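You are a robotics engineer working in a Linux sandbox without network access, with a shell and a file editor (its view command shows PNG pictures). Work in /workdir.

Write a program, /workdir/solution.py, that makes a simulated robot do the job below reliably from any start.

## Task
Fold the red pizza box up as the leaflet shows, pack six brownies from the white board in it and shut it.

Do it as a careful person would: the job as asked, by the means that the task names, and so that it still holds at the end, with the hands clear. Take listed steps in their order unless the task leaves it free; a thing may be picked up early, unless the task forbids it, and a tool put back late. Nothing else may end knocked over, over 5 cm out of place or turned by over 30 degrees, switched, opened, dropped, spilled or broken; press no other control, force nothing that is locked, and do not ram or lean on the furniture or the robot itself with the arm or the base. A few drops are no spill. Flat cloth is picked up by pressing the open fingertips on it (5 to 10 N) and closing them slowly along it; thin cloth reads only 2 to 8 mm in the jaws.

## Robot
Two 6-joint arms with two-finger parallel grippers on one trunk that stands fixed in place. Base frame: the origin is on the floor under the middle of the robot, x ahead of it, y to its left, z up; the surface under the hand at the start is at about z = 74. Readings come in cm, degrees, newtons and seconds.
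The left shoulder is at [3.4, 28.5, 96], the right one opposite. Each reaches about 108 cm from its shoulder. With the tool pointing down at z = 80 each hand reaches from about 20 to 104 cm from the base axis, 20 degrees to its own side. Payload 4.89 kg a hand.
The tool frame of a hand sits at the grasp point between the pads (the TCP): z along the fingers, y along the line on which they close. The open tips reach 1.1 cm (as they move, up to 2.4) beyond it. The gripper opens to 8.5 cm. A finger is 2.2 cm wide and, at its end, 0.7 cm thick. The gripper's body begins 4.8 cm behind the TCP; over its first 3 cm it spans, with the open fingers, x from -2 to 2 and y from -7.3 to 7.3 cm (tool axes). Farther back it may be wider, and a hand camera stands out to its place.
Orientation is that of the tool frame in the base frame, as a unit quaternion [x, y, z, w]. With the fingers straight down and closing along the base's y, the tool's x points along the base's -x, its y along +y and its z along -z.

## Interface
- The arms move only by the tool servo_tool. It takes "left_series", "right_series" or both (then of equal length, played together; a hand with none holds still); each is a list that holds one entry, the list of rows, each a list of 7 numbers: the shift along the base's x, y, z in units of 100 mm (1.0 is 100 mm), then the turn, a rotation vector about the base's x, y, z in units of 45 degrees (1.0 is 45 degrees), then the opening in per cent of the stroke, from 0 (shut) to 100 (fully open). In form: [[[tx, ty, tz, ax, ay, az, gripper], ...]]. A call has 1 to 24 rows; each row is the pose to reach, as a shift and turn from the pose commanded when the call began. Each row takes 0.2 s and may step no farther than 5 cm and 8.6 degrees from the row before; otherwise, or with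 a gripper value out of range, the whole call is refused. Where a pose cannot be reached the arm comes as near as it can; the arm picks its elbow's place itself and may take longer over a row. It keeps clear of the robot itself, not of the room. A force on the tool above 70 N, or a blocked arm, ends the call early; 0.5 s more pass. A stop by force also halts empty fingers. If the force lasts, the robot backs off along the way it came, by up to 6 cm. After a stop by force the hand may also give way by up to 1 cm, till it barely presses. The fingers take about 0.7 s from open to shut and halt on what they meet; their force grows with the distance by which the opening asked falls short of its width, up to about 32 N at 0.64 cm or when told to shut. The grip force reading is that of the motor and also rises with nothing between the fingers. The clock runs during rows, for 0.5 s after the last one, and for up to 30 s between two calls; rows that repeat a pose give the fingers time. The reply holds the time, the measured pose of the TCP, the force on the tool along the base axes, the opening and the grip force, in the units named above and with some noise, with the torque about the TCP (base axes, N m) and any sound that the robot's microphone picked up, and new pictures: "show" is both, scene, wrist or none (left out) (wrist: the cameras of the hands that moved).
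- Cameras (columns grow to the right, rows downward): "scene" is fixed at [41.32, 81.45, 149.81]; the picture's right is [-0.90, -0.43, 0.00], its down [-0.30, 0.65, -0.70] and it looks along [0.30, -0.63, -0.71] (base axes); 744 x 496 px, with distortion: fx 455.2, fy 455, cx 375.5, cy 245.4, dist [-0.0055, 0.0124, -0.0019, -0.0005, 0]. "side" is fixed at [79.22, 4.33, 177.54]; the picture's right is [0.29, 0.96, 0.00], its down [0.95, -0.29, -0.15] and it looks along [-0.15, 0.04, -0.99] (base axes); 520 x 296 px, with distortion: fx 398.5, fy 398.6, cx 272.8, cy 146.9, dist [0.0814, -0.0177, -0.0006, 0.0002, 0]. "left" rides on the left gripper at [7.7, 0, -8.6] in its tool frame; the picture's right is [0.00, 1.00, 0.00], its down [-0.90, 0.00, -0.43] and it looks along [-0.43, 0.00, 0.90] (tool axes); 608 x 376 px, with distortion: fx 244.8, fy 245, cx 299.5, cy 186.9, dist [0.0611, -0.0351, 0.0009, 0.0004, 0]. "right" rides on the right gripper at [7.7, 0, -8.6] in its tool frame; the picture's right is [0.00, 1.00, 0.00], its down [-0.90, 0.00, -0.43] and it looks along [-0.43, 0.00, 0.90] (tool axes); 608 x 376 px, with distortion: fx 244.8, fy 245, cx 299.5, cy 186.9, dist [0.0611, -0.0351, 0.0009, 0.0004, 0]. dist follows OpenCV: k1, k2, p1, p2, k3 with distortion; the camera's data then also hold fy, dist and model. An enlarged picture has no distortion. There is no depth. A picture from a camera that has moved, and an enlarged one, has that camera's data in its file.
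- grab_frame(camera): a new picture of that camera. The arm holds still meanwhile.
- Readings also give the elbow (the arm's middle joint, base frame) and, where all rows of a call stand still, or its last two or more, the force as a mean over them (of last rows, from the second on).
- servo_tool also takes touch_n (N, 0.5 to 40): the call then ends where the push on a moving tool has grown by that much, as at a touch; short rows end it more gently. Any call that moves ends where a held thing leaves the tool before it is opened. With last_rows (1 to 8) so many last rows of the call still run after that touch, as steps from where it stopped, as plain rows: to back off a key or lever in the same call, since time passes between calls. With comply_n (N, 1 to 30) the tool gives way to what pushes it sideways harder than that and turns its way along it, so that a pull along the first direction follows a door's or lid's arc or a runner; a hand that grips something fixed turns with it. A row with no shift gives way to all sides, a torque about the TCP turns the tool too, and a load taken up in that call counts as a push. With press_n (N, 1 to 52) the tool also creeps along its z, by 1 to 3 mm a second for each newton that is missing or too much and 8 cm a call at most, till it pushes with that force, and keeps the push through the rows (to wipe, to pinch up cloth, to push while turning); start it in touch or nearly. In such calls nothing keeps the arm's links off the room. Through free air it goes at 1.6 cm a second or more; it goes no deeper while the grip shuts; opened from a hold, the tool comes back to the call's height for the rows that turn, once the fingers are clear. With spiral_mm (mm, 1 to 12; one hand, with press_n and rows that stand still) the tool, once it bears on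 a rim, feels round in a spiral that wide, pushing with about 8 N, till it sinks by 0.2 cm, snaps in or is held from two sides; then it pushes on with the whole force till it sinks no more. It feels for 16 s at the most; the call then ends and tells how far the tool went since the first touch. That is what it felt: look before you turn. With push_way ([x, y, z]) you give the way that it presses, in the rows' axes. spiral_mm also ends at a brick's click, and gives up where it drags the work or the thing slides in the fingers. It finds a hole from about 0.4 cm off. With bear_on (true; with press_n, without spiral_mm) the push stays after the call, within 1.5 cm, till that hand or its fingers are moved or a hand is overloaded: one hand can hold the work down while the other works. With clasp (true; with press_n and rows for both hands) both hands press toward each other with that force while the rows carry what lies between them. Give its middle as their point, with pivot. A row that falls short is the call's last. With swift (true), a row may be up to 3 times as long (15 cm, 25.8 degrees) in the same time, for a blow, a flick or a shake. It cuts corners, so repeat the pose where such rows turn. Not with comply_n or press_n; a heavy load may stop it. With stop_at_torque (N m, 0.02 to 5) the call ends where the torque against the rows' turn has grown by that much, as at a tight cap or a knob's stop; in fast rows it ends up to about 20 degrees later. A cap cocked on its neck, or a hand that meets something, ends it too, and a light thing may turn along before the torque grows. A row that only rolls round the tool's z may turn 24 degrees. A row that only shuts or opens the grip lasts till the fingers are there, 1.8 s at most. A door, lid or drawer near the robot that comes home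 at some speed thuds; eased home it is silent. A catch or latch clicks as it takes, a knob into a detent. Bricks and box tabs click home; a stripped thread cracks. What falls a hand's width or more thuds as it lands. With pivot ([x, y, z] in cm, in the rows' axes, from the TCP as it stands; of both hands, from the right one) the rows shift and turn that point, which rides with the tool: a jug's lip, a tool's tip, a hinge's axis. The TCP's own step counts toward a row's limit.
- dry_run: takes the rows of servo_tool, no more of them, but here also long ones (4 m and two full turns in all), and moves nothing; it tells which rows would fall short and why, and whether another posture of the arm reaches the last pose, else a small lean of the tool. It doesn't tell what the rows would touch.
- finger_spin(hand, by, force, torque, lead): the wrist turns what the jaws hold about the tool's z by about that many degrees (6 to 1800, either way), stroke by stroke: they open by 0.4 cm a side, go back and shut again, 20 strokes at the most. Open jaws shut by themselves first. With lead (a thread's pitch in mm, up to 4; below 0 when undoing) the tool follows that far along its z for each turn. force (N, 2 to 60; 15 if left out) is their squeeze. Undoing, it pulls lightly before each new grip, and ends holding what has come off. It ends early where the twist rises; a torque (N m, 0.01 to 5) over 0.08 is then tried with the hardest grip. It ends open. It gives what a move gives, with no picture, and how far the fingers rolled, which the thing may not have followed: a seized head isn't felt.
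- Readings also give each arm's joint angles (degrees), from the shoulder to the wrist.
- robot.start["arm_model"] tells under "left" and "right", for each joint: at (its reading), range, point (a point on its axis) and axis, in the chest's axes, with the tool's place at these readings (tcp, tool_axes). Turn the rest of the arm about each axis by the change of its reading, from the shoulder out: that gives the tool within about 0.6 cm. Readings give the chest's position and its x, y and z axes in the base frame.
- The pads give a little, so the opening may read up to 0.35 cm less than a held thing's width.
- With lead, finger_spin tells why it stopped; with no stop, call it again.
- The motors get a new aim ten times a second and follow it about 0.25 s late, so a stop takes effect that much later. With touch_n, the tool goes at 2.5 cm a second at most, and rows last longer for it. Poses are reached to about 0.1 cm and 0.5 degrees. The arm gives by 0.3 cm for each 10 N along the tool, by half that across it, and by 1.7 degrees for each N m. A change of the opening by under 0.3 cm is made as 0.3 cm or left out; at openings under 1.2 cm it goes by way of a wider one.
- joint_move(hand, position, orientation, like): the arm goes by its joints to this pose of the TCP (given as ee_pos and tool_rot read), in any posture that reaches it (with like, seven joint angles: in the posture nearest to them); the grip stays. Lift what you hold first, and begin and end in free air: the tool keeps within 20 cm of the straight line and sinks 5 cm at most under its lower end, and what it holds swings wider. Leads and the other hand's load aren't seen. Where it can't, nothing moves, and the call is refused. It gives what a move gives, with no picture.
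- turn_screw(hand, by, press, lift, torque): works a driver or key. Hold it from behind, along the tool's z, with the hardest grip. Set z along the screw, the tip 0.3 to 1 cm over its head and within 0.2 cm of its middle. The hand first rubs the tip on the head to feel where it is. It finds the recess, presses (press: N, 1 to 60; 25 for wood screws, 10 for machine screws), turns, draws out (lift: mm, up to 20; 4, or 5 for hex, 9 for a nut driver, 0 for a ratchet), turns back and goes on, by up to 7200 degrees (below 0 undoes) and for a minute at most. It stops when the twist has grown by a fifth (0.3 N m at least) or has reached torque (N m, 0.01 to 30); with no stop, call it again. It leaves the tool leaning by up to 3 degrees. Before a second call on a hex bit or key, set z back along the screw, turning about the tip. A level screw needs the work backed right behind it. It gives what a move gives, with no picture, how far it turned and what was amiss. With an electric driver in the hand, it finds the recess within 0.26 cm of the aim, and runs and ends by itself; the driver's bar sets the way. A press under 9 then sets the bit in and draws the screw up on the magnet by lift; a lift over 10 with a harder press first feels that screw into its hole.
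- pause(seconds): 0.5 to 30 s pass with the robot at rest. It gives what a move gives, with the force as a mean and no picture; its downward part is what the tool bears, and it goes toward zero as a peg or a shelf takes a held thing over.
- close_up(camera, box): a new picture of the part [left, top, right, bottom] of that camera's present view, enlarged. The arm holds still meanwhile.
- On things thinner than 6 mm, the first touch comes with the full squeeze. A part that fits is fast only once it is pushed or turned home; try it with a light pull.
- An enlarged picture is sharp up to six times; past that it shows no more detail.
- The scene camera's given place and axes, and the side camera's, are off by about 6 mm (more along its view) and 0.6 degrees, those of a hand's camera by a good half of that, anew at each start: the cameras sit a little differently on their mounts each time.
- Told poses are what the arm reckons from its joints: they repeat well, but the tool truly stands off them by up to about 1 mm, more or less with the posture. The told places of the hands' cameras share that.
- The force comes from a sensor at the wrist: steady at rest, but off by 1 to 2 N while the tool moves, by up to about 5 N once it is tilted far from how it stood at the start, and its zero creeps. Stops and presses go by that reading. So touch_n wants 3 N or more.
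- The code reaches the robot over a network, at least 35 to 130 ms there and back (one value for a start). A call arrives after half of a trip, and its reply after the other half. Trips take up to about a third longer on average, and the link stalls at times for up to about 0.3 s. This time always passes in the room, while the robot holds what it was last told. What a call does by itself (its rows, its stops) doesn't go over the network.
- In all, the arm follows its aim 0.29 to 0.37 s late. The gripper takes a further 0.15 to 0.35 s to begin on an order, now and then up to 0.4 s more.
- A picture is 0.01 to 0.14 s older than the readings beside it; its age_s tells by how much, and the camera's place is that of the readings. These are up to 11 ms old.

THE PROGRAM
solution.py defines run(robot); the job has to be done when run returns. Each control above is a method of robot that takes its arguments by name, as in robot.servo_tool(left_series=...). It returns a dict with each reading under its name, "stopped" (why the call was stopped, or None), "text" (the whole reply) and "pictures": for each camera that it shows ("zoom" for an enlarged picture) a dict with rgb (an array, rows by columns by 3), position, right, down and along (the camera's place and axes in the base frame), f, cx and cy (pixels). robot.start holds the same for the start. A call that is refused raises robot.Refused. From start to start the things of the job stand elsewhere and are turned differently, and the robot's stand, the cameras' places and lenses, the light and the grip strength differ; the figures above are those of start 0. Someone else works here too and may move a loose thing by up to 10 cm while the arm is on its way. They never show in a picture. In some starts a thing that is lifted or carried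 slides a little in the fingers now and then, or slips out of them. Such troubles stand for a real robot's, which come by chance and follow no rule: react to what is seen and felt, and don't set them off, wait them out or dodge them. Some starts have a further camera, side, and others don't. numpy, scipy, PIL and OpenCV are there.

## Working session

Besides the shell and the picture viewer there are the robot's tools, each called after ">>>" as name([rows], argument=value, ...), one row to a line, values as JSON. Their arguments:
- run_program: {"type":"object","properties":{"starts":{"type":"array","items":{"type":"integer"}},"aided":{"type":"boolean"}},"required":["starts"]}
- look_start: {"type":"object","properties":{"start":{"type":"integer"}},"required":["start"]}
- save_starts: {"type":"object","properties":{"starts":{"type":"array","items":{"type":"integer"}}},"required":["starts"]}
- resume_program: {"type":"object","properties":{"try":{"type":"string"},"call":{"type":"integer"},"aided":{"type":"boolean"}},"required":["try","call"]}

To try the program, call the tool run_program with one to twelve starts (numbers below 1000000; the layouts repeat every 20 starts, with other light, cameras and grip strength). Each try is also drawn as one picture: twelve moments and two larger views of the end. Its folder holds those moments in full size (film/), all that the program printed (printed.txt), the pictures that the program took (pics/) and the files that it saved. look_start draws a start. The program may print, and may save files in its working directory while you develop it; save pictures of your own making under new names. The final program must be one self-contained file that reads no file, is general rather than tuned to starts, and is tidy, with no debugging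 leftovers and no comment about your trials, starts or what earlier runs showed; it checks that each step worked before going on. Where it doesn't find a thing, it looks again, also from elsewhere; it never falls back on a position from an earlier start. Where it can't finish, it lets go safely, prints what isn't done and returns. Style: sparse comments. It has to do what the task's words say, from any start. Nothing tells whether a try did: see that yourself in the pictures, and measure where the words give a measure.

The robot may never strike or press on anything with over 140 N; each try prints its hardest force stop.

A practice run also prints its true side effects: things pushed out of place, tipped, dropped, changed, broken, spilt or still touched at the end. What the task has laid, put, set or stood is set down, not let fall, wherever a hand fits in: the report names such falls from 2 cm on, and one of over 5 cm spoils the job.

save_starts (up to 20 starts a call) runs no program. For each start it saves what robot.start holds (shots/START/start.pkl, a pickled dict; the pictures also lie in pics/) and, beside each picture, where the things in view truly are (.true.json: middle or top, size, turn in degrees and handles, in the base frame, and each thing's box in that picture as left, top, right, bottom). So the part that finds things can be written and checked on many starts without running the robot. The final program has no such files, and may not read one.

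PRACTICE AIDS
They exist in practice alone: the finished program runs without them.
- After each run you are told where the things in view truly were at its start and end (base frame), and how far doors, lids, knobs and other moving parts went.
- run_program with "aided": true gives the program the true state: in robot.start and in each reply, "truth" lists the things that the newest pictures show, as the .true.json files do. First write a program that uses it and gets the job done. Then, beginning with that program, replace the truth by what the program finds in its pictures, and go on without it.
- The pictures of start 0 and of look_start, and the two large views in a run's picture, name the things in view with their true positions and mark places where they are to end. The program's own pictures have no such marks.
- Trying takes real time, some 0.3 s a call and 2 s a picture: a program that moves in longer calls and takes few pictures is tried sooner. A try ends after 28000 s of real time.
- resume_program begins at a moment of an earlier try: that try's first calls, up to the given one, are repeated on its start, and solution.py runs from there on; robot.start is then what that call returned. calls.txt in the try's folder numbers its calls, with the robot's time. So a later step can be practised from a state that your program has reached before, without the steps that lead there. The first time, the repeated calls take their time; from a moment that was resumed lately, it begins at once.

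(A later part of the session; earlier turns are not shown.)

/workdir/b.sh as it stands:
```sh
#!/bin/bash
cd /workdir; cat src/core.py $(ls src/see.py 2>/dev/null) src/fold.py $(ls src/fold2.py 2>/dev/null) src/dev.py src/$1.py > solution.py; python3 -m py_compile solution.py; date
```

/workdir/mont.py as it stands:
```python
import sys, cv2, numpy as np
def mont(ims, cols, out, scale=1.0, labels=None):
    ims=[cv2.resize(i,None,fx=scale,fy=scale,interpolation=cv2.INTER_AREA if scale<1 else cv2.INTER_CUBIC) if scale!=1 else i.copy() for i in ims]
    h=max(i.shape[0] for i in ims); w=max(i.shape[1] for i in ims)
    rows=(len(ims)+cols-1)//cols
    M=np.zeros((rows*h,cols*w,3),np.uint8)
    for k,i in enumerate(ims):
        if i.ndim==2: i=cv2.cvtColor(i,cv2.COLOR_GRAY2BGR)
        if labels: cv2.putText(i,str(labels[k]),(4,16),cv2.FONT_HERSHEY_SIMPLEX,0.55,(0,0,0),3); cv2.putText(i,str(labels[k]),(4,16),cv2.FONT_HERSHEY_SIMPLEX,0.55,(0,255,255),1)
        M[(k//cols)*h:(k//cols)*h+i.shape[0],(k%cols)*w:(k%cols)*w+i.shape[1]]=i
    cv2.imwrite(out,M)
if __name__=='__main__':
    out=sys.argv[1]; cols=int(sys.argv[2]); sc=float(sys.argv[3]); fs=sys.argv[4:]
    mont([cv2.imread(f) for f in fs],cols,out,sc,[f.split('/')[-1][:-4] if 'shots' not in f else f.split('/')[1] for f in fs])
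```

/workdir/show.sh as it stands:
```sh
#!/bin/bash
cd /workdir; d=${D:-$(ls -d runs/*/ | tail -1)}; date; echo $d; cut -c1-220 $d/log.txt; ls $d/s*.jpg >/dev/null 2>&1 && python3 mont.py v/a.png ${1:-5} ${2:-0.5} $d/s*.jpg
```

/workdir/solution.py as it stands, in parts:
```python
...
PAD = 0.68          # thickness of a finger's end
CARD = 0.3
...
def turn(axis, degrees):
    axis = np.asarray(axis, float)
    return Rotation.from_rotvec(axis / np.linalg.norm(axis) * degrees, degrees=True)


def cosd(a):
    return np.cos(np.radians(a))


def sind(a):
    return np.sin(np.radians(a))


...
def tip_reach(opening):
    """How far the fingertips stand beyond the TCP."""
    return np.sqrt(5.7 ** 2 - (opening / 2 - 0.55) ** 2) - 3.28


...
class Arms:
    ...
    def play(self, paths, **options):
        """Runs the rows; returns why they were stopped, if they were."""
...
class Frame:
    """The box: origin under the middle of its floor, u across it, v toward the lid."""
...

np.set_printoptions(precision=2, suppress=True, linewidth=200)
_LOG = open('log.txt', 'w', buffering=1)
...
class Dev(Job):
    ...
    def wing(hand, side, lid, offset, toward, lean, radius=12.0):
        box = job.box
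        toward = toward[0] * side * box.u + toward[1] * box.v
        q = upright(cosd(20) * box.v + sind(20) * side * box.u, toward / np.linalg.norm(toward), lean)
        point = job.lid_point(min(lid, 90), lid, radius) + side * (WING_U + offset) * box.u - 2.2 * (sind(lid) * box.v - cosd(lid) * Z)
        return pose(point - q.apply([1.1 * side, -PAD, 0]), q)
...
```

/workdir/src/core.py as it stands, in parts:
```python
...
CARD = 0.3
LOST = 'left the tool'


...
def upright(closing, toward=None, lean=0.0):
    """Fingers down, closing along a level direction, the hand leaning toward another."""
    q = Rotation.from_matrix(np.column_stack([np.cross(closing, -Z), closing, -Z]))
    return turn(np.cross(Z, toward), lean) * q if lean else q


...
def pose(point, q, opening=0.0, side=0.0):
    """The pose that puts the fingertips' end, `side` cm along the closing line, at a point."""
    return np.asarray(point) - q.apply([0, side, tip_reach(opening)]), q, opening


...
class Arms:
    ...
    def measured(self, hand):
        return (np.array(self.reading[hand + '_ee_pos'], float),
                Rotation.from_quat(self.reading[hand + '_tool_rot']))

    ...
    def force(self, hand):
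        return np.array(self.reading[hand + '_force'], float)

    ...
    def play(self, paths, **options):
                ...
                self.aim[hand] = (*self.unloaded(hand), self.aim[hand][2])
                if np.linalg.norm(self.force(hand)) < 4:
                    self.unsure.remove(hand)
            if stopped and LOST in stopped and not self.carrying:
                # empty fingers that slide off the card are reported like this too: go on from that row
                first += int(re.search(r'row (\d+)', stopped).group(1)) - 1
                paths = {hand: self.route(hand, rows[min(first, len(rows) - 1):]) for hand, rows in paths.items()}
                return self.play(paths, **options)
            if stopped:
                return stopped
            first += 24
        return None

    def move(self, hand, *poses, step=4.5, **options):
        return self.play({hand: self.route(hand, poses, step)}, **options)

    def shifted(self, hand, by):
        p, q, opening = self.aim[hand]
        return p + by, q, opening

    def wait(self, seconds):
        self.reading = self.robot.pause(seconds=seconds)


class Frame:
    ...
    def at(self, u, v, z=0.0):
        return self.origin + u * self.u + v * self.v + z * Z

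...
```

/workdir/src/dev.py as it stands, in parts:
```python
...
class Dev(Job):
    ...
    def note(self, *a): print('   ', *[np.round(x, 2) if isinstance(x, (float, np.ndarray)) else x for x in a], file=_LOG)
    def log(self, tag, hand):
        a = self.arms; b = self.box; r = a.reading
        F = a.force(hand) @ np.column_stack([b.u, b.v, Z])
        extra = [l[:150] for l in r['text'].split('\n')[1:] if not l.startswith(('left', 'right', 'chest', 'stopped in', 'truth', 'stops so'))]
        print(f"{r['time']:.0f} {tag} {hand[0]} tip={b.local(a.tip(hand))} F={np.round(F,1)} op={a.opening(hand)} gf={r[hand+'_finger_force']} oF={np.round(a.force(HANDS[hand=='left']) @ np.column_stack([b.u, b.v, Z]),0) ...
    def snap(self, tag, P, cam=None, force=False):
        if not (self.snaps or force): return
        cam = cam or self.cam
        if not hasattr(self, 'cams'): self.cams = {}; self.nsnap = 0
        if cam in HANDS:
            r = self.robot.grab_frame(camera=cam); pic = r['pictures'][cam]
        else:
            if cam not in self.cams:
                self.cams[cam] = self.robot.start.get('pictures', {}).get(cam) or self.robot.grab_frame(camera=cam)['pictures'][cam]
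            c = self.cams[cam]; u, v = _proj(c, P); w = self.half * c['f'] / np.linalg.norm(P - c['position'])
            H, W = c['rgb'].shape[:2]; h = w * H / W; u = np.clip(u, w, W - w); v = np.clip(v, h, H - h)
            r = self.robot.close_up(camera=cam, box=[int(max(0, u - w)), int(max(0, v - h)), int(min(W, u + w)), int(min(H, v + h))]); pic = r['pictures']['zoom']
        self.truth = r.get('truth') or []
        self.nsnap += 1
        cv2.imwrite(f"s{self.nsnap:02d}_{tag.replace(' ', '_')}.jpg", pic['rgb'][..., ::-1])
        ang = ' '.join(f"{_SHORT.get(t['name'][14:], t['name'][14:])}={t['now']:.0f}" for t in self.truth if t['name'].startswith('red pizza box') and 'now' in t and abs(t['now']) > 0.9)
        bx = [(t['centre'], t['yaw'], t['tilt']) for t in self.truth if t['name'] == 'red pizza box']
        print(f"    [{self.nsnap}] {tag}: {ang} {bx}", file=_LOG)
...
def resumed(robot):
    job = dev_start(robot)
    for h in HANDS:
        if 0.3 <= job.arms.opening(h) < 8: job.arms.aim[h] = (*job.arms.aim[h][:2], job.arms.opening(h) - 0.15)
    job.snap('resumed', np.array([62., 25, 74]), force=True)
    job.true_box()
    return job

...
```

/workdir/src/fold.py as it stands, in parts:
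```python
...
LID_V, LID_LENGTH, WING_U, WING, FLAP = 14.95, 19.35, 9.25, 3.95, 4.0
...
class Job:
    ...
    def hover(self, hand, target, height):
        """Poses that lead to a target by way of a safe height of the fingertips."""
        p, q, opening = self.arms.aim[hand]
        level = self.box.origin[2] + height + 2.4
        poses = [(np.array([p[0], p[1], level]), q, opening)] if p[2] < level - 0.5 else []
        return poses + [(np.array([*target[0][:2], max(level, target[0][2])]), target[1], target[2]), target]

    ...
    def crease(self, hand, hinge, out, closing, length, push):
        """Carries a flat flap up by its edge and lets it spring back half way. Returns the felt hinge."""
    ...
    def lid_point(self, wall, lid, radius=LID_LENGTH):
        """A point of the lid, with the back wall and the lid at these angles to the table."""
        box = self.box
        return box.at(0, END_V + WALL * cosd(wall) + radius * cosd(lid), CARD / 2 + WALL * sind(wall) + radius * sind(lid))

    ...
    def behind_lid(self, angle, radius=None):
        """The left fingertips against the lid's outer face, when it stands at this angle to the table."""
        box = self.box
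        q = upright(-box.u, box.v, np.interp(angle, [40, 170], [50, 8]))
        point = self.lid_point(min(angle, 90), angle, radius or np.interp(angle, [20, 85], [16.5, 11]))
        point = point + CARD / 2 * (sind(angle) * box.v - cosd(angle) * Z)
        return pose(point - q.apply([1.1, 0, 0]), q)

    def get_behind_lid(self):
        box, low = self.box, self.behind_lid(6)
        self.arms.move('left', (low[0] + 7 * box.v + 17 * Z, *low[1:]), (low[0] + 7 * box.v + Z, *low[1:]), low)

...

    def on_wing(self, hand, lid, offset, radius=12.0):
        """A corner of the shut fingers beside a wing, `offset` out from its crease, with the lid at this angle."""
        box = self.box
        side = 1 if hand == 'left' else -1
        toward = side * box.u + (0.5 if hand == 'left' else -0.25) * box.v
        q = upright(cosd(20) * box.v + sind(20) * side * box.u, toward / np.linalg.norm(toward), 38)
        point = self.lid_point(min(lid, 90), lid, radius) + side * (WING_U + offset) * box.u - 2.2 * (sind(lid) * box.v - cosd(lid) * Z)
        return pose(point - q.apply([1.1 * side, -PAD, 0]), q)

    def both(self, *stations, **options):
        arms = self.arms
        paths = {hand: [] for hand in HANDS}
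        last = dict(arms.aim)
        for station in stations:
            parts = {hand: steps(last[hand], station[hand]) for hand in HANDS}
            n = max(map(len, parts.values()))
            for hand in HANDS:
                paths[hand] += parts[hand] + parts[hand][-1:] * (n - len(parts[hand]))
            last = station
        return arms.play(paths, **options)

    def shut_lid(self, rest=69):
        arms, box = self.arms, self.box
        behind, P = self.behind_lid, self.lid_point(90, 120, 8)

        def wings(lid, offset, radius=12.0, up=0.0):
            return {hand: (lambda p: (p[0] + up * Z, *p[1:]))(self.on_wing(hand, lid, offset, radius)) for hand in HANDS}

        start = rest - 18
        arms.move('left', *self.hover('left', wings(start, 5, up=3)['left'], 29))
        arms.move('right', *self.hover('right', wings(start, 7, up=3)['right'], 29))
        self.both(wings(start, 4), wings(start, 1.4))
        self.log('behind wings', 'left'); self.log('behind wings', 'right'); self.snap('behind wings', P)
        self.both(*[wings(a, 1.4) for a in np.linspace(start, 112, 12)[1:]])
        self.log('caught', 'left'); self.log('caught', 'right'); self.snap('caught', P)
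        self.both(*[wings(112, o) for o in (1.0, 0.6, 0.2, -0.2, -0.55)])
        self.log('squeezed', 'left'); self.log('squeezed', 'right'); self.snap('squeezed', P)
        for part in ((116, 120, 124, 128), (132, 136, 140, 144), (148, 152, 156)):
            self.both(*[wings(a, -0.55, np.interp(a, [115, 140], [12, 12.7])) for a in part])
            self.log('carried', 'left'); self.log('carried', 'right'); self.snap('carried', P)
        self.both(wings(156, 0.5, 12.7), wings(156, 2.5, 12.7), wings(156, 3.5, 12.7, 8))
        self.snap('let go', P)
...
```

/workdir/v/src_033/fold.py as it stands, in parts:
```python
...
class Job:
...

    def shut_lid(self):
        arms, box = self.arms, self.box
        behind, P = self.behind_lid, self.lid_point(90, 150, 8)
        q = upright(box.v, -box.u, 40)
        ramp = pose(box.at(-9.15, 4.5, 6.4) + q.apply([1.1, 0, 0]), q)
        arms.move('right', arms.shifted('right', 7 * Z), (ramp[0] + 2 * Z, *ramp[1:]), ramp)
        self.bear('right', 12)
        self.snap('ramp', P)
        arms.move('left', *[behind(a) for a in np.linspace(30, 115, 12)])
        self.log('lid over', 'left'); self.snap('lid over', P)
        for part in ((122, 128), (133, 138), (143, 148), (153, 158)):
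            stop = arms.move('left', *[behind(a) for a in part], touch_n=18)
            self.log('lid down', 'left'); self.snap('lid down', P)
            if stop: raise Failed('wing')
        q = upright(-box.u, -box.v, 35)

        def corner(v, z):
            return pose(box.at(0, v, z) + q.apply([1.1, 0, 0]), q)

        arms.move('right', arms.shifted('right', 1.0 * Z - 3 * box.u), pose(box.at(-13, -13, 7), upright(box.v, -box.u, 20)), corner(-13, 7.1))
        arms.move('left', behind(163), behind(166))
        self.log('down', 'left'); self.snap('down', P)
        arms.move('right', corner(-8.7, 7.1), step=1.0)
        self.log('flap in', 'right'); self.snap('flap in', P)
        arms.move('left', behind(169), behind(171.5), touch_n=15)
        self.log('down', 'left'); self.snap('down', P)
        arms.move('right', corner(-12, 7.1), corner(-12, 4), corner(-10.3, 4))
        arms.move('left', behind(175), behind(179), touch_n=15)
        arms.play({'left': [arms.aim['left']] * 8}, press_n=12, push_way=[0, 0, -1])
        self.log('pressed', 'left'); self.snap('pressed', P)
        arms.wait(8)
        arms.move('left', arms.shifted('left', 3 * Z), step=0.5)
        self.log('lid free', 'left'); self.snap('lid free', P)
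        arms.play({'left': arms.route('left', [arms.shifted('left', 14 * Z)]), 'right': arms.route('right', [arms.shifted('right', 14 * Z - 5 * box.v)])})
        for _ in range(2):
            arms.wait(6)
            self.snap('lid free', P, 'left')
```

```bash
cd /workdir; python3 - <<'E'
s=open('src/core.py').read()
s=s.replace("""            if stopped:
                return stopped
            first += 24
""","""            if stopped:
                return stopped
            if 'press_n' not in options and self.fell_short(ends):
                return SHORT
            first += 24
""").replace("LOST = 'left the tool'\n","LOST, SHORT = 'left the tool', 'out of reach'\n")
s=s.replace("""    def move(self, hand""","""    def fell_short(self, hands):
        def missing():
            return [hand for hand in hands if np.linalg.norm(self.force(hand)) < 4
                    and np.linalg.norm(self.measured(hand)[0] - self.aim[hand][0]) > 0.45]

        if missing():
            print('SHORT?', self.reading['time'], [(h, self.measured(h)[0] - self.aim[h][0]) for h in missing()], self.reading['stopped'], self.reading['text'][:200].split('\\n')[:2], file=_LOG)
            self.wait(0.5)
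        short = missing()
        for hand in short:
            print('SHORT', hand, self.measured(hand)[0] - self.aim[hand][0], self.reading[hand + '_joint angles'], file=_LOG)
            self.aim[hand] = (*self.measured(hand), self.aim[hand][2])
        return short

    def move(self, hand""")
open('src/core.py','w').write(s)
s=open('src/fold.py').read()
s=s.replace("toward / np.linalg.norm(toward), 38)","toward / np.linalg.norm(toward), np.interp(lid, [50, 100], [48, 38]))")
old=s[s.index("        start = rest - 18"):s.index("        self.both(wings(start, 4), wings(start, 1.4))")]
s=s.replace(old,"""        start = 36
        arms.move('right', pose(box.at(-17, -8, 14), upright(box.v, -box.u, 20)))
        self.log('beside', 'right')
        arms.move('left', *self.hover('left', wings(start, 5, up=3)['left'], 25))
        self.log('beside', 'left')
        arms.move('right', wings(start, 6)['right'])
        self.log('beside', 'right'); self.note(arms.reading['left_joint angles'], arms.reading['right_joint angles'])
""").replace("np.linspace(start, 112, 12)","np.linspace(start, 112, 14)").replace("def shut_lid(self, rest=69)","def shut_lid(self)")
open('src/fold.py','w').write(s)
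E
cat > src/m2.py <<'E'

def run(robot):
    job = resumed(robot); job.cam = 'side'; job.half = 26
    arms = job.arms
    job.note(arms.reading['left_joint angles'], arms.reading['left_ee_pos'], arms.reading['right_joint angles'])
    try:
        job.shut_lid()
        arms.move('left', arms.shifted('left', 12 * Z + 10 * Y))
        for _ in range(2):
            arms.wait(10)
            job.snap('end', job.box.at(0, 0))
    except Failed as e:
        job.note('FAILED', str(e)); job.snap('failed', job.box.at(0, 0))
E
sed -i 's/    job.snap(.resumed., np.array(\[62., 25, 74\]), force=True)/    job.snap("resumed", np.array([57., 14, 74]), force=True)/' src/dev.py
python3 - <<'E'
s=open('/workdir/src/dev.py').read()
s=s.replace("if t['name'].startswith('red pizza box') and 'now' in t and abs(t['now']) > 0.9)","if t['name'].startswith('red pizza box') and 'now' in t and abs(t['now']) > 0.9 and not (t['name'][14:] in ('left front ear', 'right front ear', 'front wall', 'wall top', 'inner wall', 'left side', 'right side') and 86 < t['now'] < 94))")
open('/workdir/src/dev.py','w').write(s)
E
./b.sh m2; awk '$2>400 && $2<412' runs/034_start7/calls.txt
```

```text
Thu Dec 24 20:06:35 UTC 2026
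214 403.4 s servo_tool
215 405.2 s servo_tool
216 406.7 s servo_tool
217 406.9 s grab_frame
218 407.0 s grab_frame
219 407.1 s close_up
220 411.1 s servo_tool
```

>>> resume_program(try="034_start7", call=216, aided=true)

```text
start 7: the program ran to its end; ended at 469 s after 40 calls; force stops 0; side effects: none; picture: runs/036_start7/film.png
truly, at the start (base frame, cm): red pizza box middle [56.3, 22.0, 74.1], turned 31.0 degrees; brownie middle [61.0, -23.2, 76.2], turned 89.0 degrees; red pizza box inside top [56.2, 22.1, 74.3], turned 31.0 degrees; brownie middle [68.9, -24.1, 76.2], turned 80.0 degrees; brownie middle [53.9, -14.4, 76.2], turned 82.0 degrees; brownie middle [61.8, -15.3, 76.2], turned 86.0 degrees; brownie middle [53.0, -22.4, 76.2], turned 79.0 degrees; brownie middle [69.8, -16.1, 76.2], turned 87.0 degrees; skinning box left clip middle [67.3, -37.5, 74.6], turned to 0.0 degrees (shut 0.0, open 90.0); skinning box lid middle [57.0, -37.5, 75.7], turned -180.0 degrees; skinning box front clip middle [57.0, -30.1, 74.6], turned to 0.0 degrees (shut 0.0, open 90.0); red pizza box front wall middle [62.7, 11.1, 74.1], turned to -0.0 degrees (shut 90.0, open 0.0); red pizza box wall top middle [64.1, 8.8, 74.1], turned to -0.0 degrees (shut 90.0, open 0.0); skinning box back clip middle [57.0, -44.8, 74.6], turned to 0.0 degrees (shut 0.0, open 90.0); red pizza box inner wall middle [65.4, 6.5, 74.1], turned to 0.0 degrees (shut 90.0, open 0.0); leaflet middle [85.2, 17.7, 87.3], turned -88.0 degrees
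truly, at the end (base frame, cm): red pizza box middle [49.6, 2.2, 74.1], turned -4.0 degrees; brownie middle [55.3, 5.9, 75.5], turned 86.0 degrees; red pizza box inside top [49.6, 2.4, 74.3], turned -4.0 degrees; brownie middle [49.9, 6.2, 75.5], turned 86.0 degrees; brownie middle [44.4, 6.6, 75.5], turned 86.0 degrees; brownie middle [54.8, -1.0, 75.5], turned 87.0 degrees; brownie middle [49.5, -0.6, 75.5], turned 86.0 degrees; brownie middle [44.1, -0.3, 75.5], turned 86.0 degrees; red pizza box lid middle [51.0, 23.0, 83.9], turned to 11.7 degrees (shut 90.0, open 0.0); red pizza box lid flap middle [51.4, 28.0, 91.9], turned to 99.9 degrees (shut 90.0, open 0.0); red pizza box right lid wing middle [61.1, 21.3, 85.2], turned to 58.4 degrees (shut 90.0, open 0.0); red pizza box left lid wing middle [40.9, 22.7, 85.2], turned to 61.5 degrees (shut 90.0, open 0.0); red pizza box right back ear middle [57.2, 11.5, 76.6], turned to 91.4 degrees (shut 90.0, open 0.0); red pizza box back wall middle [50.4, 14.4, 75.5], turned to 34.6 degrees (shut 90.0, open 0.0); red pizza box left back ear middle [43.3, 12.5, 76.6], turned to 90.8 degrees (shut 90.0, open 0.0); red pizza box left front ear middle [42.2, -7.1, 76.6], turned to 89.6 degrees (shut 90.0, open 0.0)
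truly, parts that move: skinning box left clip turns from 0 (shut) to 90 (open) degrees: 0 at the start, 0 to 0 on the way, 0 at the end; skinning box front clip turns from 0 (shut) to 90 (open) degrees: 0 at the start, 0 to 0 on the way, 0 at the end; red pizza box front wall turns from 90 (shut) to 0 (open) degrees: -0 at the start, -0 to 92.2 on the way, 89.4 at the end; red pizza box wall top turns from 90 (shut) to 0 (open) degrees: -0 at the start, -0 to 94.4 on the way, 92.5 at the end; skinning box back clip turns from 0 (shut) to 90 (open) degrees: 0 at the start, 0 to 0 on the way, 0 at the end; red pizza box inner wall turns from 90 (shut) to 0 (open) degrees: 0 at the start, 0 to 123.5 on the way, 86.6 at the end; red pizza box back wall turns from 90 (shut) to 0 (open) degrees: -0 at the start, -0.2 to 39.2 on the way, 34.6 at the end; red pizza box right side turns from 90 (shut) to 0 (open) degrees: 0 at the start, 0 to 131.4 on the way, 89.5 at the end
```

```bash
cd /workdir; ./show.sh 5 0.55
```

```text
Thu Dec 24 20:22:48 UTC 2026
runs/036_start7/
    [1] resumed: lid flap=100 [([52.3, 6.1, 74.1], 0.0, 0)]
    box [52.3  6.1 74. ] 0.0
    [-37.4, 3.7, 0.0, 103.6, 71.1, 52.6, 39.8] [52.4, 42.11, 105.35] [29.2, 19.1, 0.0, 99.7, 118.8, 89.9, 29.1]
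409 beside r tip=[-17.    -8.03  14.01] F=[ 0.5  0.1 -0.9] op=0.0 gf=20.8 oF=[ 0. -1. -1.] 
413 beside l tip=[15.1  22.48 13.86] F=[ 0.  -1.5  0.1] op=0.0 gf=23.3 oF=[0. 0. 0.] 
SHORT? 414.7 [('right', array([-0.04, -5.25,  0.66]))] None ['time: 414.7', 'left_ee_pos: [68.98, 29.4, 89.46]']
SHORT right [-0.   -5.29  0.64] [66.6, 38.6, 0.0, 99.3, 166.1, 124.0, 41.5]
416 beside r tip=[-16.27  17.41  11.43] F=[-1.2 -0.2  0.1] op=0.0 gf=21.1 oF=[-0. -1. -0.] 
    [-6.4, 51.4, 0.0, 52.9, 58.0, 75.3, -32.9] [66.6, 38.6, 0.0, 99.3, 166.1, 124.0, 41.5]
SHORT? 416.7 [('left', array([2.99, 0.01, 1.25])), ('right', array([-4.59, -5.3 ,  0.65]))] None ['time: 416.7', 'left_ee_pos: [68.43, 29.43, 87.73]']
SHORT left [2.99 0.01 1.26] [-6.5, 51.2, 0.0, 55.8, 60.7, 75.3, -33.0]
SHORT right [-4.6  -5.3   0.65] [66.6, 38.6, 0.0, 99.3, 166.1, 124.0, 41.5]
418 behind wings l tip=[14.54 22.54 12.14] F=[ 0.1 -1.5  0. ] op=0.0 gf=22.3 oF=[-1. -0.  0.] 
418 behind wings r tip=[-16.27  17.4   11.44] F=[-1.1 -0.2  0. ] op=0.0 gf=21.2 oF=[ 0. -2.  0.] 
    [2] behind wings: RW=58 LW=61 LID=12 LB=91 lid flap=100 RB=91 [([52.3, 6.1, 74.1], 0.0, 0)]
SHORT? 419.1 [('left', array([ 0.15, 17.67, -2.73])), ('right', array([-4.75, 13.5 , -3.24]))] None ['time: 419.1', 'left_ee_pos: [65.45, 28.19, 87.64]']
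SHORT left [ 0.17 17.66 -2.71] [-5.8, 47.0, 0.0, 63.9, 64.7, 74.8, -32.5]
SHORT right [-4.76 13.49 -3.23] [66.6, 38.6, 0.0, 99.3, 166.1, 124.0, 41.5]
420 caught l tip=[11.58 21.29 12.06] F=[ 0.4 -1.7 -0.3] op=0.0 gf=22.6 oF=[-2.  0.  0.] 
420 caught r tip=[-16.27  17.4   11.44] F=[-1.5  0.   0.2] op=0.0 gf=21.2 oF=[ 0. -2. -0.] 
    [3] caught: RW=58 LW=61 LID=12 lid flap=100 LB=91 RB=91 BW=39 [([52.3, 6.1, 74.1], 0.0, 0)]
423 squeezed l tip=[ 9.7   3.76 14.49] F=[ 2.3 -0.2  0.3] op=0.0 gf=22.7 oF=[-3. -1. -0.] 
423 squeezed r tip=[-9.78  3.98 14.57] F=[-2.8 -0.8 -0.1] op=0.0 gf=21.3 oF=[ 2. -0.  0.] 
    [4] squeezed: RW=74 LW=67 LID=18 lid flap=100 LB=91 RB=91 [([50.1, 2.2, 74.1], -5.0, 0)]
424 carried l tip=[ 9.71  0.93 12.6 ] F=[ 1.1 -0.7  1. ] op=0.0 gf=22.8 oF=[-1. -0.  0.] 
424 carried r tip=[-9.77  1.17 12.61] F=[-1.4 -0.1  0.1] op=0.0 gf=21.3 oF=[ 1. -1.  1.] 
    [5] carried: RW=73 LW=70 LID=24 lid flap=100 LB=91 RB=91 [([50.1, 2.2, 74.1], -5.0, 0)]
426 carried l tip=[ 9.78 -1.3   9.99] F=[ 2.1 -1.1  4.1] op=0.0 gf=22.3 oF=[-0. -0.  0.] 
426 carried r tip=[-9.77 -1.07  9.96] F=[-0.2 -0.2  0.4] op=0.0 gf=20.8 oF=[ 2. -1.  4.] 
    [6] carried: RW=66 LW=62 RB=91 LB=91 LID=32 [([50.0, 2.2, 74.1], -5.0, 0)]
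428 carried l tip=[ 9.65 -2.22  7.38] F=[-0.2 -0.9  0.3] op=0.0 gf=22.7 oF=[-0. -0.  1.] 
428 carried r tip=[-9.72 -2.02  7.42] F=[-0.4 -0.2  0.8] op=0.0 gf=20.6 oF=[-0. -1.  0.] 
    [7] carried: LB=91 RB=91 [([49.6, 2.2, 74.1], -4.0, 0)]
    [8] let go: LB=91 RW=58 RB=91 LW=62 [([49.6, 2.2, 74.1], -4.0, 0)]
    [9] over: RB=91 LID=12 BW=35 RW=58 LB=91 LW=62 lid flap=100 [([49.6, 2.2, 74.1], -4.0, 0)]
438 lid down l tip=[ 0.   -1.66  8.88] F=[0.6 0.4 0.6] op=0.0 gf=23.1 oF=[-1. -0. -0.] 
    [10] lid down: RB=91 BW=35 LB=91 [([49.6, 2.2, 74.1], -4.0, 0)]
440 lid down l tip=[-0.05 -2.17  6.8 ] F=[0.3 0.3 0.8] op=0.0 gf=22.7 oF=[-1.  0. -0.] 
    [11] lid down: RB=91 BW=35 LB=91 [([49.6, 2.2, 74.1], -4.0, 0)]
444 pressed l tip=[-0.05 -2.28  2.55] F=[ 0.3 -0.2  0.7] op=0.0 gf=22.1 oF=[-0.  0. -0.] 
    [12] pressed: RB=91 BW=35 LB=91 [([49.6, 2.2, 74.1], -4.0, 0)]
446 lid free l tip=[-0.05 -2.28  5.56] F=[ 0.3  0.1 -0.3] op=0.0 gf=22.3 oF=[-1.  0. -0.] 
    [13] lid free: RB=91 BW=35 LB=91 [([49.6, 2.2, 74.1], -4.0, 0)]
    [14] end: LID=12 lid flap=100 RW=58 LW=62 RB=91 BW=35 LB=91 [([49.6, 2.2, 74.1], -4.0, 0)]
    [15] end: LID=12 lid flap=100 RW=58 LW=62 RB=91 BW=35 LB=91 [([49.6, 2.2, 74.1], -4.0, 0)]
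```

View /workdir/v/a.png

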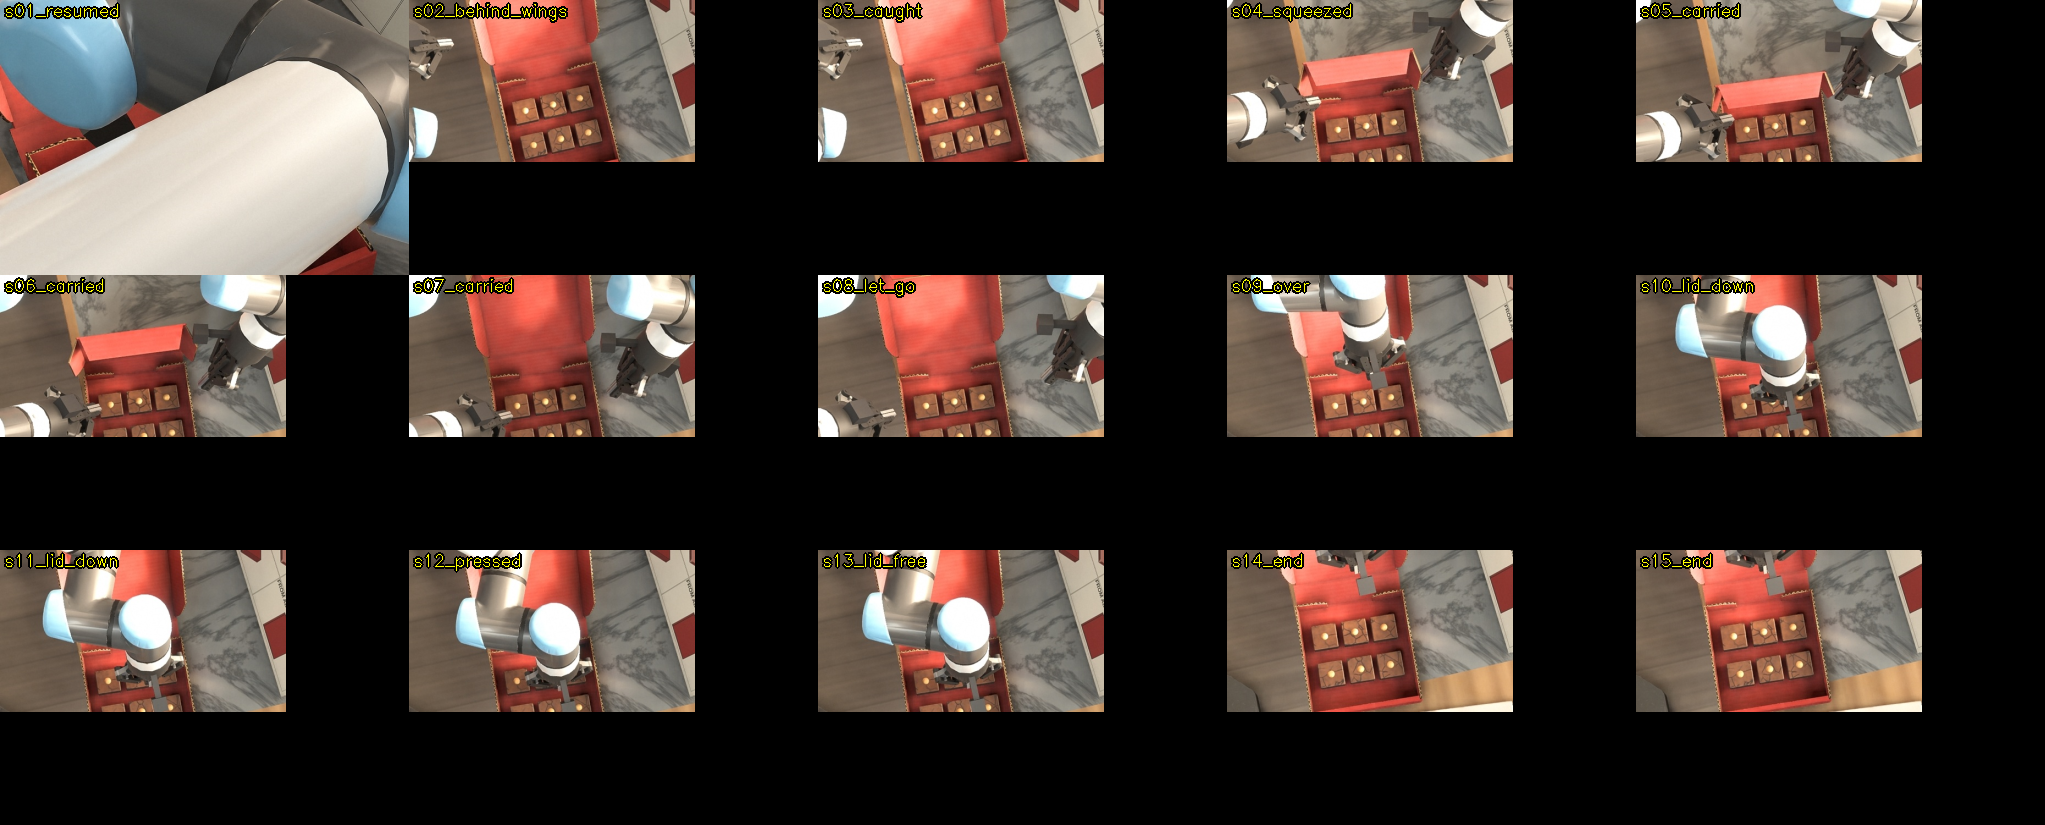

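```bash
cd /workdir; python3 - <<'E'
s=open('src/fold.py').read()
old=s[s.index("    def on_wing(self"):s.index("    def both(self")]
s=s.replace(old,'''    def on_wing(self, angle, offset, radius=12.0):
        """A corner of the shut right fingers beside the near wing, `offset` out from its crease."""
        box = self.box
        q = upright(cosd(20) * box.v - sind(20) * box.u, -0.6 * box.u - 0.8 * box.v, 35)
        point = self.lid_point(90, angle, radius) - (WING_U + offset) * box.u - 2.2 * (sind(angle) * box.v - cosd(angle) * Z)
        return pose(point - q.apply([-1.1, -PAD, 0]), q)

    def at_corner(self, angle, inset, twist=29, radius=12.0, opening=4.8):
        """One left finger behind the lid, `inset` from its far edge; the twist brings the other round to the far wing."""
        box = self.box
        q = turn(cosd(angle) * box.v + sind(angle) * Z, -twist) * self.behind_lid(angle)[1]
        point = self.lid_point(90, angle, radius) + (WING_U - inset) * box.u + CARD / 2 * (sind(angle) * box.v - cosd(angle) * Z)
        return pose(point - q.apply([1.1, 0, 0]), q, opening, opening / 2)

''')
s=s.replace('''    def get_behind_lid(self):
        box, low = self.box, self.behind_lid(6)
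''','''    def get_behind_lid(self, angle=6):
        box, low = self.box, self.behind_lid(angle)
''')
s=s[:s.index("    def shut_lid(self")]+'''    def shut_lid(self):
        arms, box = self.arms, self.box
        behind, corner, P = self.behind_lid, self.at_corner, self.lid_point(90, 120, 8)

        def wings(angle, offset, radius=12.0):
            return {'left': corner(angle, 4.2 - offset, radius=radius), 'right': self.on_wing(angle, offset, radius)}

        arms.move('right', pose(box.at(-17, -4, 16), self.on_wing(112, 0)[1]))
        self.get_behind_lid(25)
        arms.move('left', *[behind(a) for a in np.linspace(25, 100, 14)[1:]], behind(106, 12))
        self.log('lid up', 'left'); self.snap('lid up', P)
        arms.move('left', corner(108, 7, 0), corner(110, 2.3, 0), corner(112, 2.3), step=2.5)
        self.log('cradled', 'left'); self.snap('cradled', P)
        arms.move('right', self.on_wing(112, 4), self.on_wing(112, 1.9))
        self.both(*[wings(112, o) for o in (1.4, 0.9, 0.4, -0.1, -0.55)])
        self.log('squeezed', 'left'); self.log('squeezed', 'right'); self.snap('squeezed', P)
        for part in ((116, 120, 124, 128), (132, 136, 140, 144), (148, 152, 156)):
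            self.both(*[wings(a, -0.55, np.interp(a, [115, 140], [12, 12.7])) for a in part])
            self.log('carried', 'left'); self.log('carried', 'right'); self.snap('carried', P)
        self.both(wings(156, 0.5, 12.7), wings(156, 1.9, 12.7))
        self.snap('let go', P)
        arms.move('right', self.on_wing(156, 4, 12.7), pose(box.at(-15, -12, 12), self.on_wing(112, 0)[1]))
        arms.move('left', corner(150, 2.3, 0, 12.7), corner(150, 7, 0, 13), behind(150, 13.5))
        self.snap('over', P)
        for part in ((156, 160, 163), (166, 169, 172)):
            stop = arms.move('left', *[behind(a, 13.5) for a in part], touch_n=15)
            self.log('lid down', 'left'); self.snap('lid down', P)
        arms.move('left', behind(176, 13.5), behind(180, 13.5), touch_n=12)
        arms.play({'left': [arms.aim['left']] * 6}, press_n=12, push_way=[0, 0, -1])
        self.log('pressed', 'left'); self.snap('pressed', P)
        arms.move('left', arms.shifted('left', 3 * Z), step=0.75)
        self.log('lid free', 'left'); self.snap('lid free', P)
'''
open('src/fold.py','w').write(s)
E
./b.sh m2; python3 - <<'E'
import re,sys
src=open('/workdir/solution.py').read(); src=src[:src.index('np.set_printoptions')]
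exec(src)
np.set_printoptions(precision=2,suppress=True)
j=Job.__new__(Job); j.box=Frame(0,0,0,0)
for a in (112,156):
    p,q,o=j.at_corner(a,4.75); n=sind(a)*Y-cosd(a)*Z; L=j.lid_point(90,a,12)
    for nm,y in (('B',o/2),('A',-o/2)):
        for x in (1.1,-1.1):
            c=p+q.apply([x,y,tip_reach(o)])-L; print(a,nm,x,round(c[0],2),round(c@n,2))
    print('h',q.apply(-Z))
    p,q,o=j.on_wing(a,-0.55)
    for x in (1.1,-1.1):
        for y in (PAD,-PAD):
            c=p+q.apply([x,y,tip_reach(o)])-L; print(a,'R',x,y,round(c[0],2),round(c@n,2))
E
```

```text
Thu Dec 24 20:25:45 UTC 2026
112 B 1.1 4.5 0.15
112 B -1.1 5.2 1.42
112 A 1.1 8.7 -2.18
112 A -1.1 9.4 -0.91
h [0.36 0.36 0.86]
112 R 1.1 0.68 -11.11 -1.8
112 R 1.1 -0.68 -10.57 -3.05
112 R -1.1 0.68 -9.25 -0.96
112 R -1.1 -0.68 -8.7 -2.2
156 B 1.1 4.5 0.15
156 B -1.1 4.71 0.53
156 A 1.1 8.7 -2.18
156 A -1.1 8.91 -1.79
h [0.48 0.17 0.86]
156 R 1.1 0.68 -11.11 -2.5
156 R 1.1 -0.68 -10.57 -3.36
156 R -1.1 0.68 -9.25 -1.33
156 R -1.1 -0.68 -8.7 -2.2
```

>>> resume_program(try="034_start7", call=216, aided=true)

```text
start 7: the program ran to its end; ended at 465 s after 37 calls; force stops 0; side effects: none; picture: runs/037_start7/film.png
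truly, at the start (base frame, cm): red pizza box middle [56.3, 22.0, 74.1], turned 31.0 degrees; brownie middle [61.0, -23.2, 76.2], turned 89.0 degrees; red pizza box inside top [56.2, 22.1, 74.3], turned 31.0 degrees; brownie middle [68.9, -24.1, 76.2], turned 80.0 degrees; brownie middle [53.9, -14.4, 76.2], turned 82.0 degrees; brownie middle [61.8, -15.3, 76.2], turned 86.0 degrees; brownie middle [53.0, -22.4, 76.2], turned 79.0 degrees; brownie middle [69.8, -16.1, 76.2], turned 87.0 degrees; skinning box left clip middle [67.3, -37.5, 74.6], turned to 0.0 degrees (shut 0.0, open 90.0); skinning box lid middle [57.0, -37.5, 75.7], turned -180.0 degrees; skinning box front clip middle [57.0, -30.1, 74.6], turned to 0.0 degrees (shut 0.0, open 90.0); red pizza box front wall middle [62.7, 11.1, 74.1], turned to -0.0 degrees (shut 90.0, open 0.0); red pizza box wall top middle [64.1, 8.8, 74.1], turned to -0.0 degrees (shut 90.0, open 0.0); skinning box back clip middle [57.0, -44.8, 74.6], turned to 0.0 degrees (shut 0.0, open 90.0); red pizza box inner wall middle [65.4, 6.5, 74.1], turned to 0.0 degrees (shut 90.0, open 0.0); leaflet middle [85.2, 17.7, 87.3], turned -88.0 degrees
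truly, at the end (base frame, cm): red pizza box middle [52.5, 5.5, 74.1], turned -2.0 degrees; brownie middle [57.9, 9.4, 75.5], turned 88.0 degrees; red pizza box inside top [52.5, 5.7, 74.3], turned -2.0 degrees; brownie middle [52.6, 9.5, 75.5], turned 89.0 degrees; brownie middle [47.1, 9.7, 75.5], turned 88.0 degrees; brownie middle [57.8, 2.4, 75.5], turned 88.0 degrees; brownie middle [52.4, 2.6, 75.5], turned 88.0 degrees; brownie middle [47.0, 2.7, 75.5], turned 88.0 degrees; red pizza box left front ear middle [45.4, -4.1, 76.6], turned to 89.6 degrees (shut 90.0, open 0.0); red pizza box left side middle [42.8, 5.8, 76.6], turned to 89.4 degrees (shut 90.0, open 0.0); red pizza box wall top middle [52.2, -4.3, 78.9], turned to 92.5 degrees (shut 90.0, open 0.0); red pizza box left lid wing middle [43.2, 6.0, 76.7], turned to 87.8 degrees (shut 90.0, open 0.0); red pizza box lid middle [52.5, 6.0, 78.6], turned to 91.6 degrees (shut 90.0, open 0.0); red pizza box back wall middle [52.8, 15.6, 76.6], turned to 90.5 degrees (shut 90.0, open 0.0); red pizza box front wall middle [52.2, -4.7, 76.6], turned to 89.4 degrees (shut 90.0, open 0.0); red pizza box inner wall middle [52.2, -4.0, 76.6], turned to 86.7 degrees (shut 90.0, open 0.0)
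truly, parts that move: skinning box left clip turns from 0 (shut) to 90 (open) degrees: 0 at the start, 0 to 0 on the way, 0 at the end; skinning box front clip turns from 0 (shut) to 90 (open) degrees: 0 at the start, 0 to 0 on the way, 0 at the end; red pizza box front wall turns from 90 (shut) to 0 (open) degrees: -0 at the start, -0 to 89.4 on the way, 89.4 at the end; red pizza box wall top turns from 90 (shut) to 0 (open) degrees: -0 at the start, -0 to 92.6 on the way, 92.5 at the end; skinning box back clip turns from 0 (shut) to 90 (open) degrees: 0 at the start, 0 to 0 on the way, 0 at the end; red pizza box inner wall turns from 90 (shut) to 0 (open) degrees: 0 at the start, 0 to 86.7 on the way, 86.7 at the end; red pizza box lid flap turns from 90 (shut) to 0 (open) degrees: 99.9 at the start, 99.9 to 100 on the way, 100 at the end; red pizza box left side turns from 90 (shut) to 0 (open) degrees: 89.5 at the start, 89.4 to 89.5 on the way, 89.4 at the end
```

```bash
cd /workdir; ./show.sh 5 0.6 | sed 's/ LB=9[0-9]//; s/ RB=9[0-9]//; s/op=0.0 gf=[0-9.]* //'
```

```text
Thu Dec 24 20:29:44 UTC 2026
runs/037_start7/
    [1] resumed: lid flap=100 [([52.3, 6.1, 74.1], 0.0, 0)]
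    box [52.3  6.1 74. ] 0.0
    [-37.4, 3.7, 0.0, 103.6, 71.1, 52.6, 39.8] [52.4, 42.11, 105.35] [29.2, 19.1, 0.0, 99.7, 118.8, 89.9, 29.1]
415 lid up l tip=[-0.    7.91 15.95] F=[-0.2  1.2 -0.2] oF=[1. 0. 0.] 
    [2] lid up: LID=21 lid flap=100 LW=61 RW=58 BW=87 [([52.3, 6.1, 74.1], 0.0, 0)]
417 cradled l tip=[ 9.36  5.6  15.23] F=[-0.2 -0.4  1. ] op=4.84 gf=0.5 oF=[1. 0. 0.] 
    [3] cradled: RW=58 LID=23 lid flap=100 LW=61 BW=89 [([52.5, 6.1, 74.1], -1.0, 0)]
421 squeezed l tip=[ 7.03  5.66 15.24] F=[ 4.5 -0.5  0.8] op=4.77 gf=4.7 oF=[-5.  0.  1.] 
421 squeezed r tip=[-10.11   3.94  14.87] F=[-5.3  0.1  1.1] oF=[ 4. -0.  1.] 
    [4] squeezed: RW=93 LW=106 LID=24 lid flap=100 [([51.8, 6.0, 74.1], -1.0, 0)]
423 carried l tip=[ 7.01  2.8  13.7 ] F=[5.4 0.8 0.8] op=4.68 gf=3.3 oF=[-4.  0.  1.] 
423 carried r tip=[-10.05   1.16  12.91] F=[-4.2  0.3  1. ] oF=[5. 1. 1.] 
    [5] carried: RW=93 LW=107 LID=35 lid flap=100 [([51.9, 5.8, 74.1], -2.0, 0)]
425 carried l tip=[ 6.93  0.35 11.39] F=[ 5.  -0.3  3.7] op=4.68 gf=3.1 oF=[-4.  0. -2.] 
425 carried r tip=[-10.05  -1.07  10.2 ] F=[-3.8  0.3 -1.7] oF=[ 5. -0.  4.] 
    [6] carried: RW=92 LW=107 LID=50 lid flap=100 [([51.9, 5.5, 74.1], -2.0, 0)]
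426 carried l tip=[ 6.87 -0.81  9.09] F=[2.9 0.  3.3] op=4.68 gf=2.8 oF=[-4. -1.  0.] 
426 carried r tip=[-10.07  -2.05   7.69] F=[-3.7 -0.7  0.4] oF=[3. 0. 3.] 
    [7] carried: RW=92 LW=106 LID=63 lid flap=100 [([51.9, 5.5, 74.1], -2.0, 0)]
    [8] let go: RW=87 LW=87 LID=64 lid flap=100 [([52.5, 5.5, 74.1], -2.0, 0)]
    [9] over: LID=64 lid flap=100 LW=87 RW=87 BW=90 [([52.5, 5.5, 74.1], -2.0, 0)]
434 lid down l tip=[-0.03 -1.59  8.92] F=[ 0.4 -0.3  2.6] oF=[ 1. -0.  0.] 
    [10] lid down: LID=71 lid flap=100 LW=87 RW=87 [([52.5, 5.5, 74.1], -2.0, 0)]
436 lid down l tip=[ 0.01 -2.1   6.87] F=[-0.3  0.8  1.7] oF=[1. 0. 0.] 
    [11] lid down: LID=81 lid flap=100 LW=88 RW=88 [([52.5, 5.5, 74.1], -2.0, 0)]
440 pressed l tip=[ 0.03 -2.23  4.79] F=[-1.4  1.3 10.9] oF=[ 1. -0.  0.] 
    [12] pressed: LID=92 lid flap=100 LW=88 RW=88 [([52.5, 5.5, 74.1], -2.0, 0)]
441 lid free l tip=[-0.03 -2.24  7.35] F=[ 0.3 -0.2 -0.4] oF=[ 1. -0.  0.] 
    [13] lid free: LID=92 lid flap=100 LW=88 RW=88 [([52.5, 5.5, 74.1], -2.0, 0)]
    [14] end: LW=88 LID=92 BW=90 lid flap=100 [([52.5, 5.5, 74.1], -2.0, 0)]
    [15] end: LW=88 LID=92 BW=90 lid flap=100 [([52.5, 5.5, 74.1], -2.0, 0)]
```

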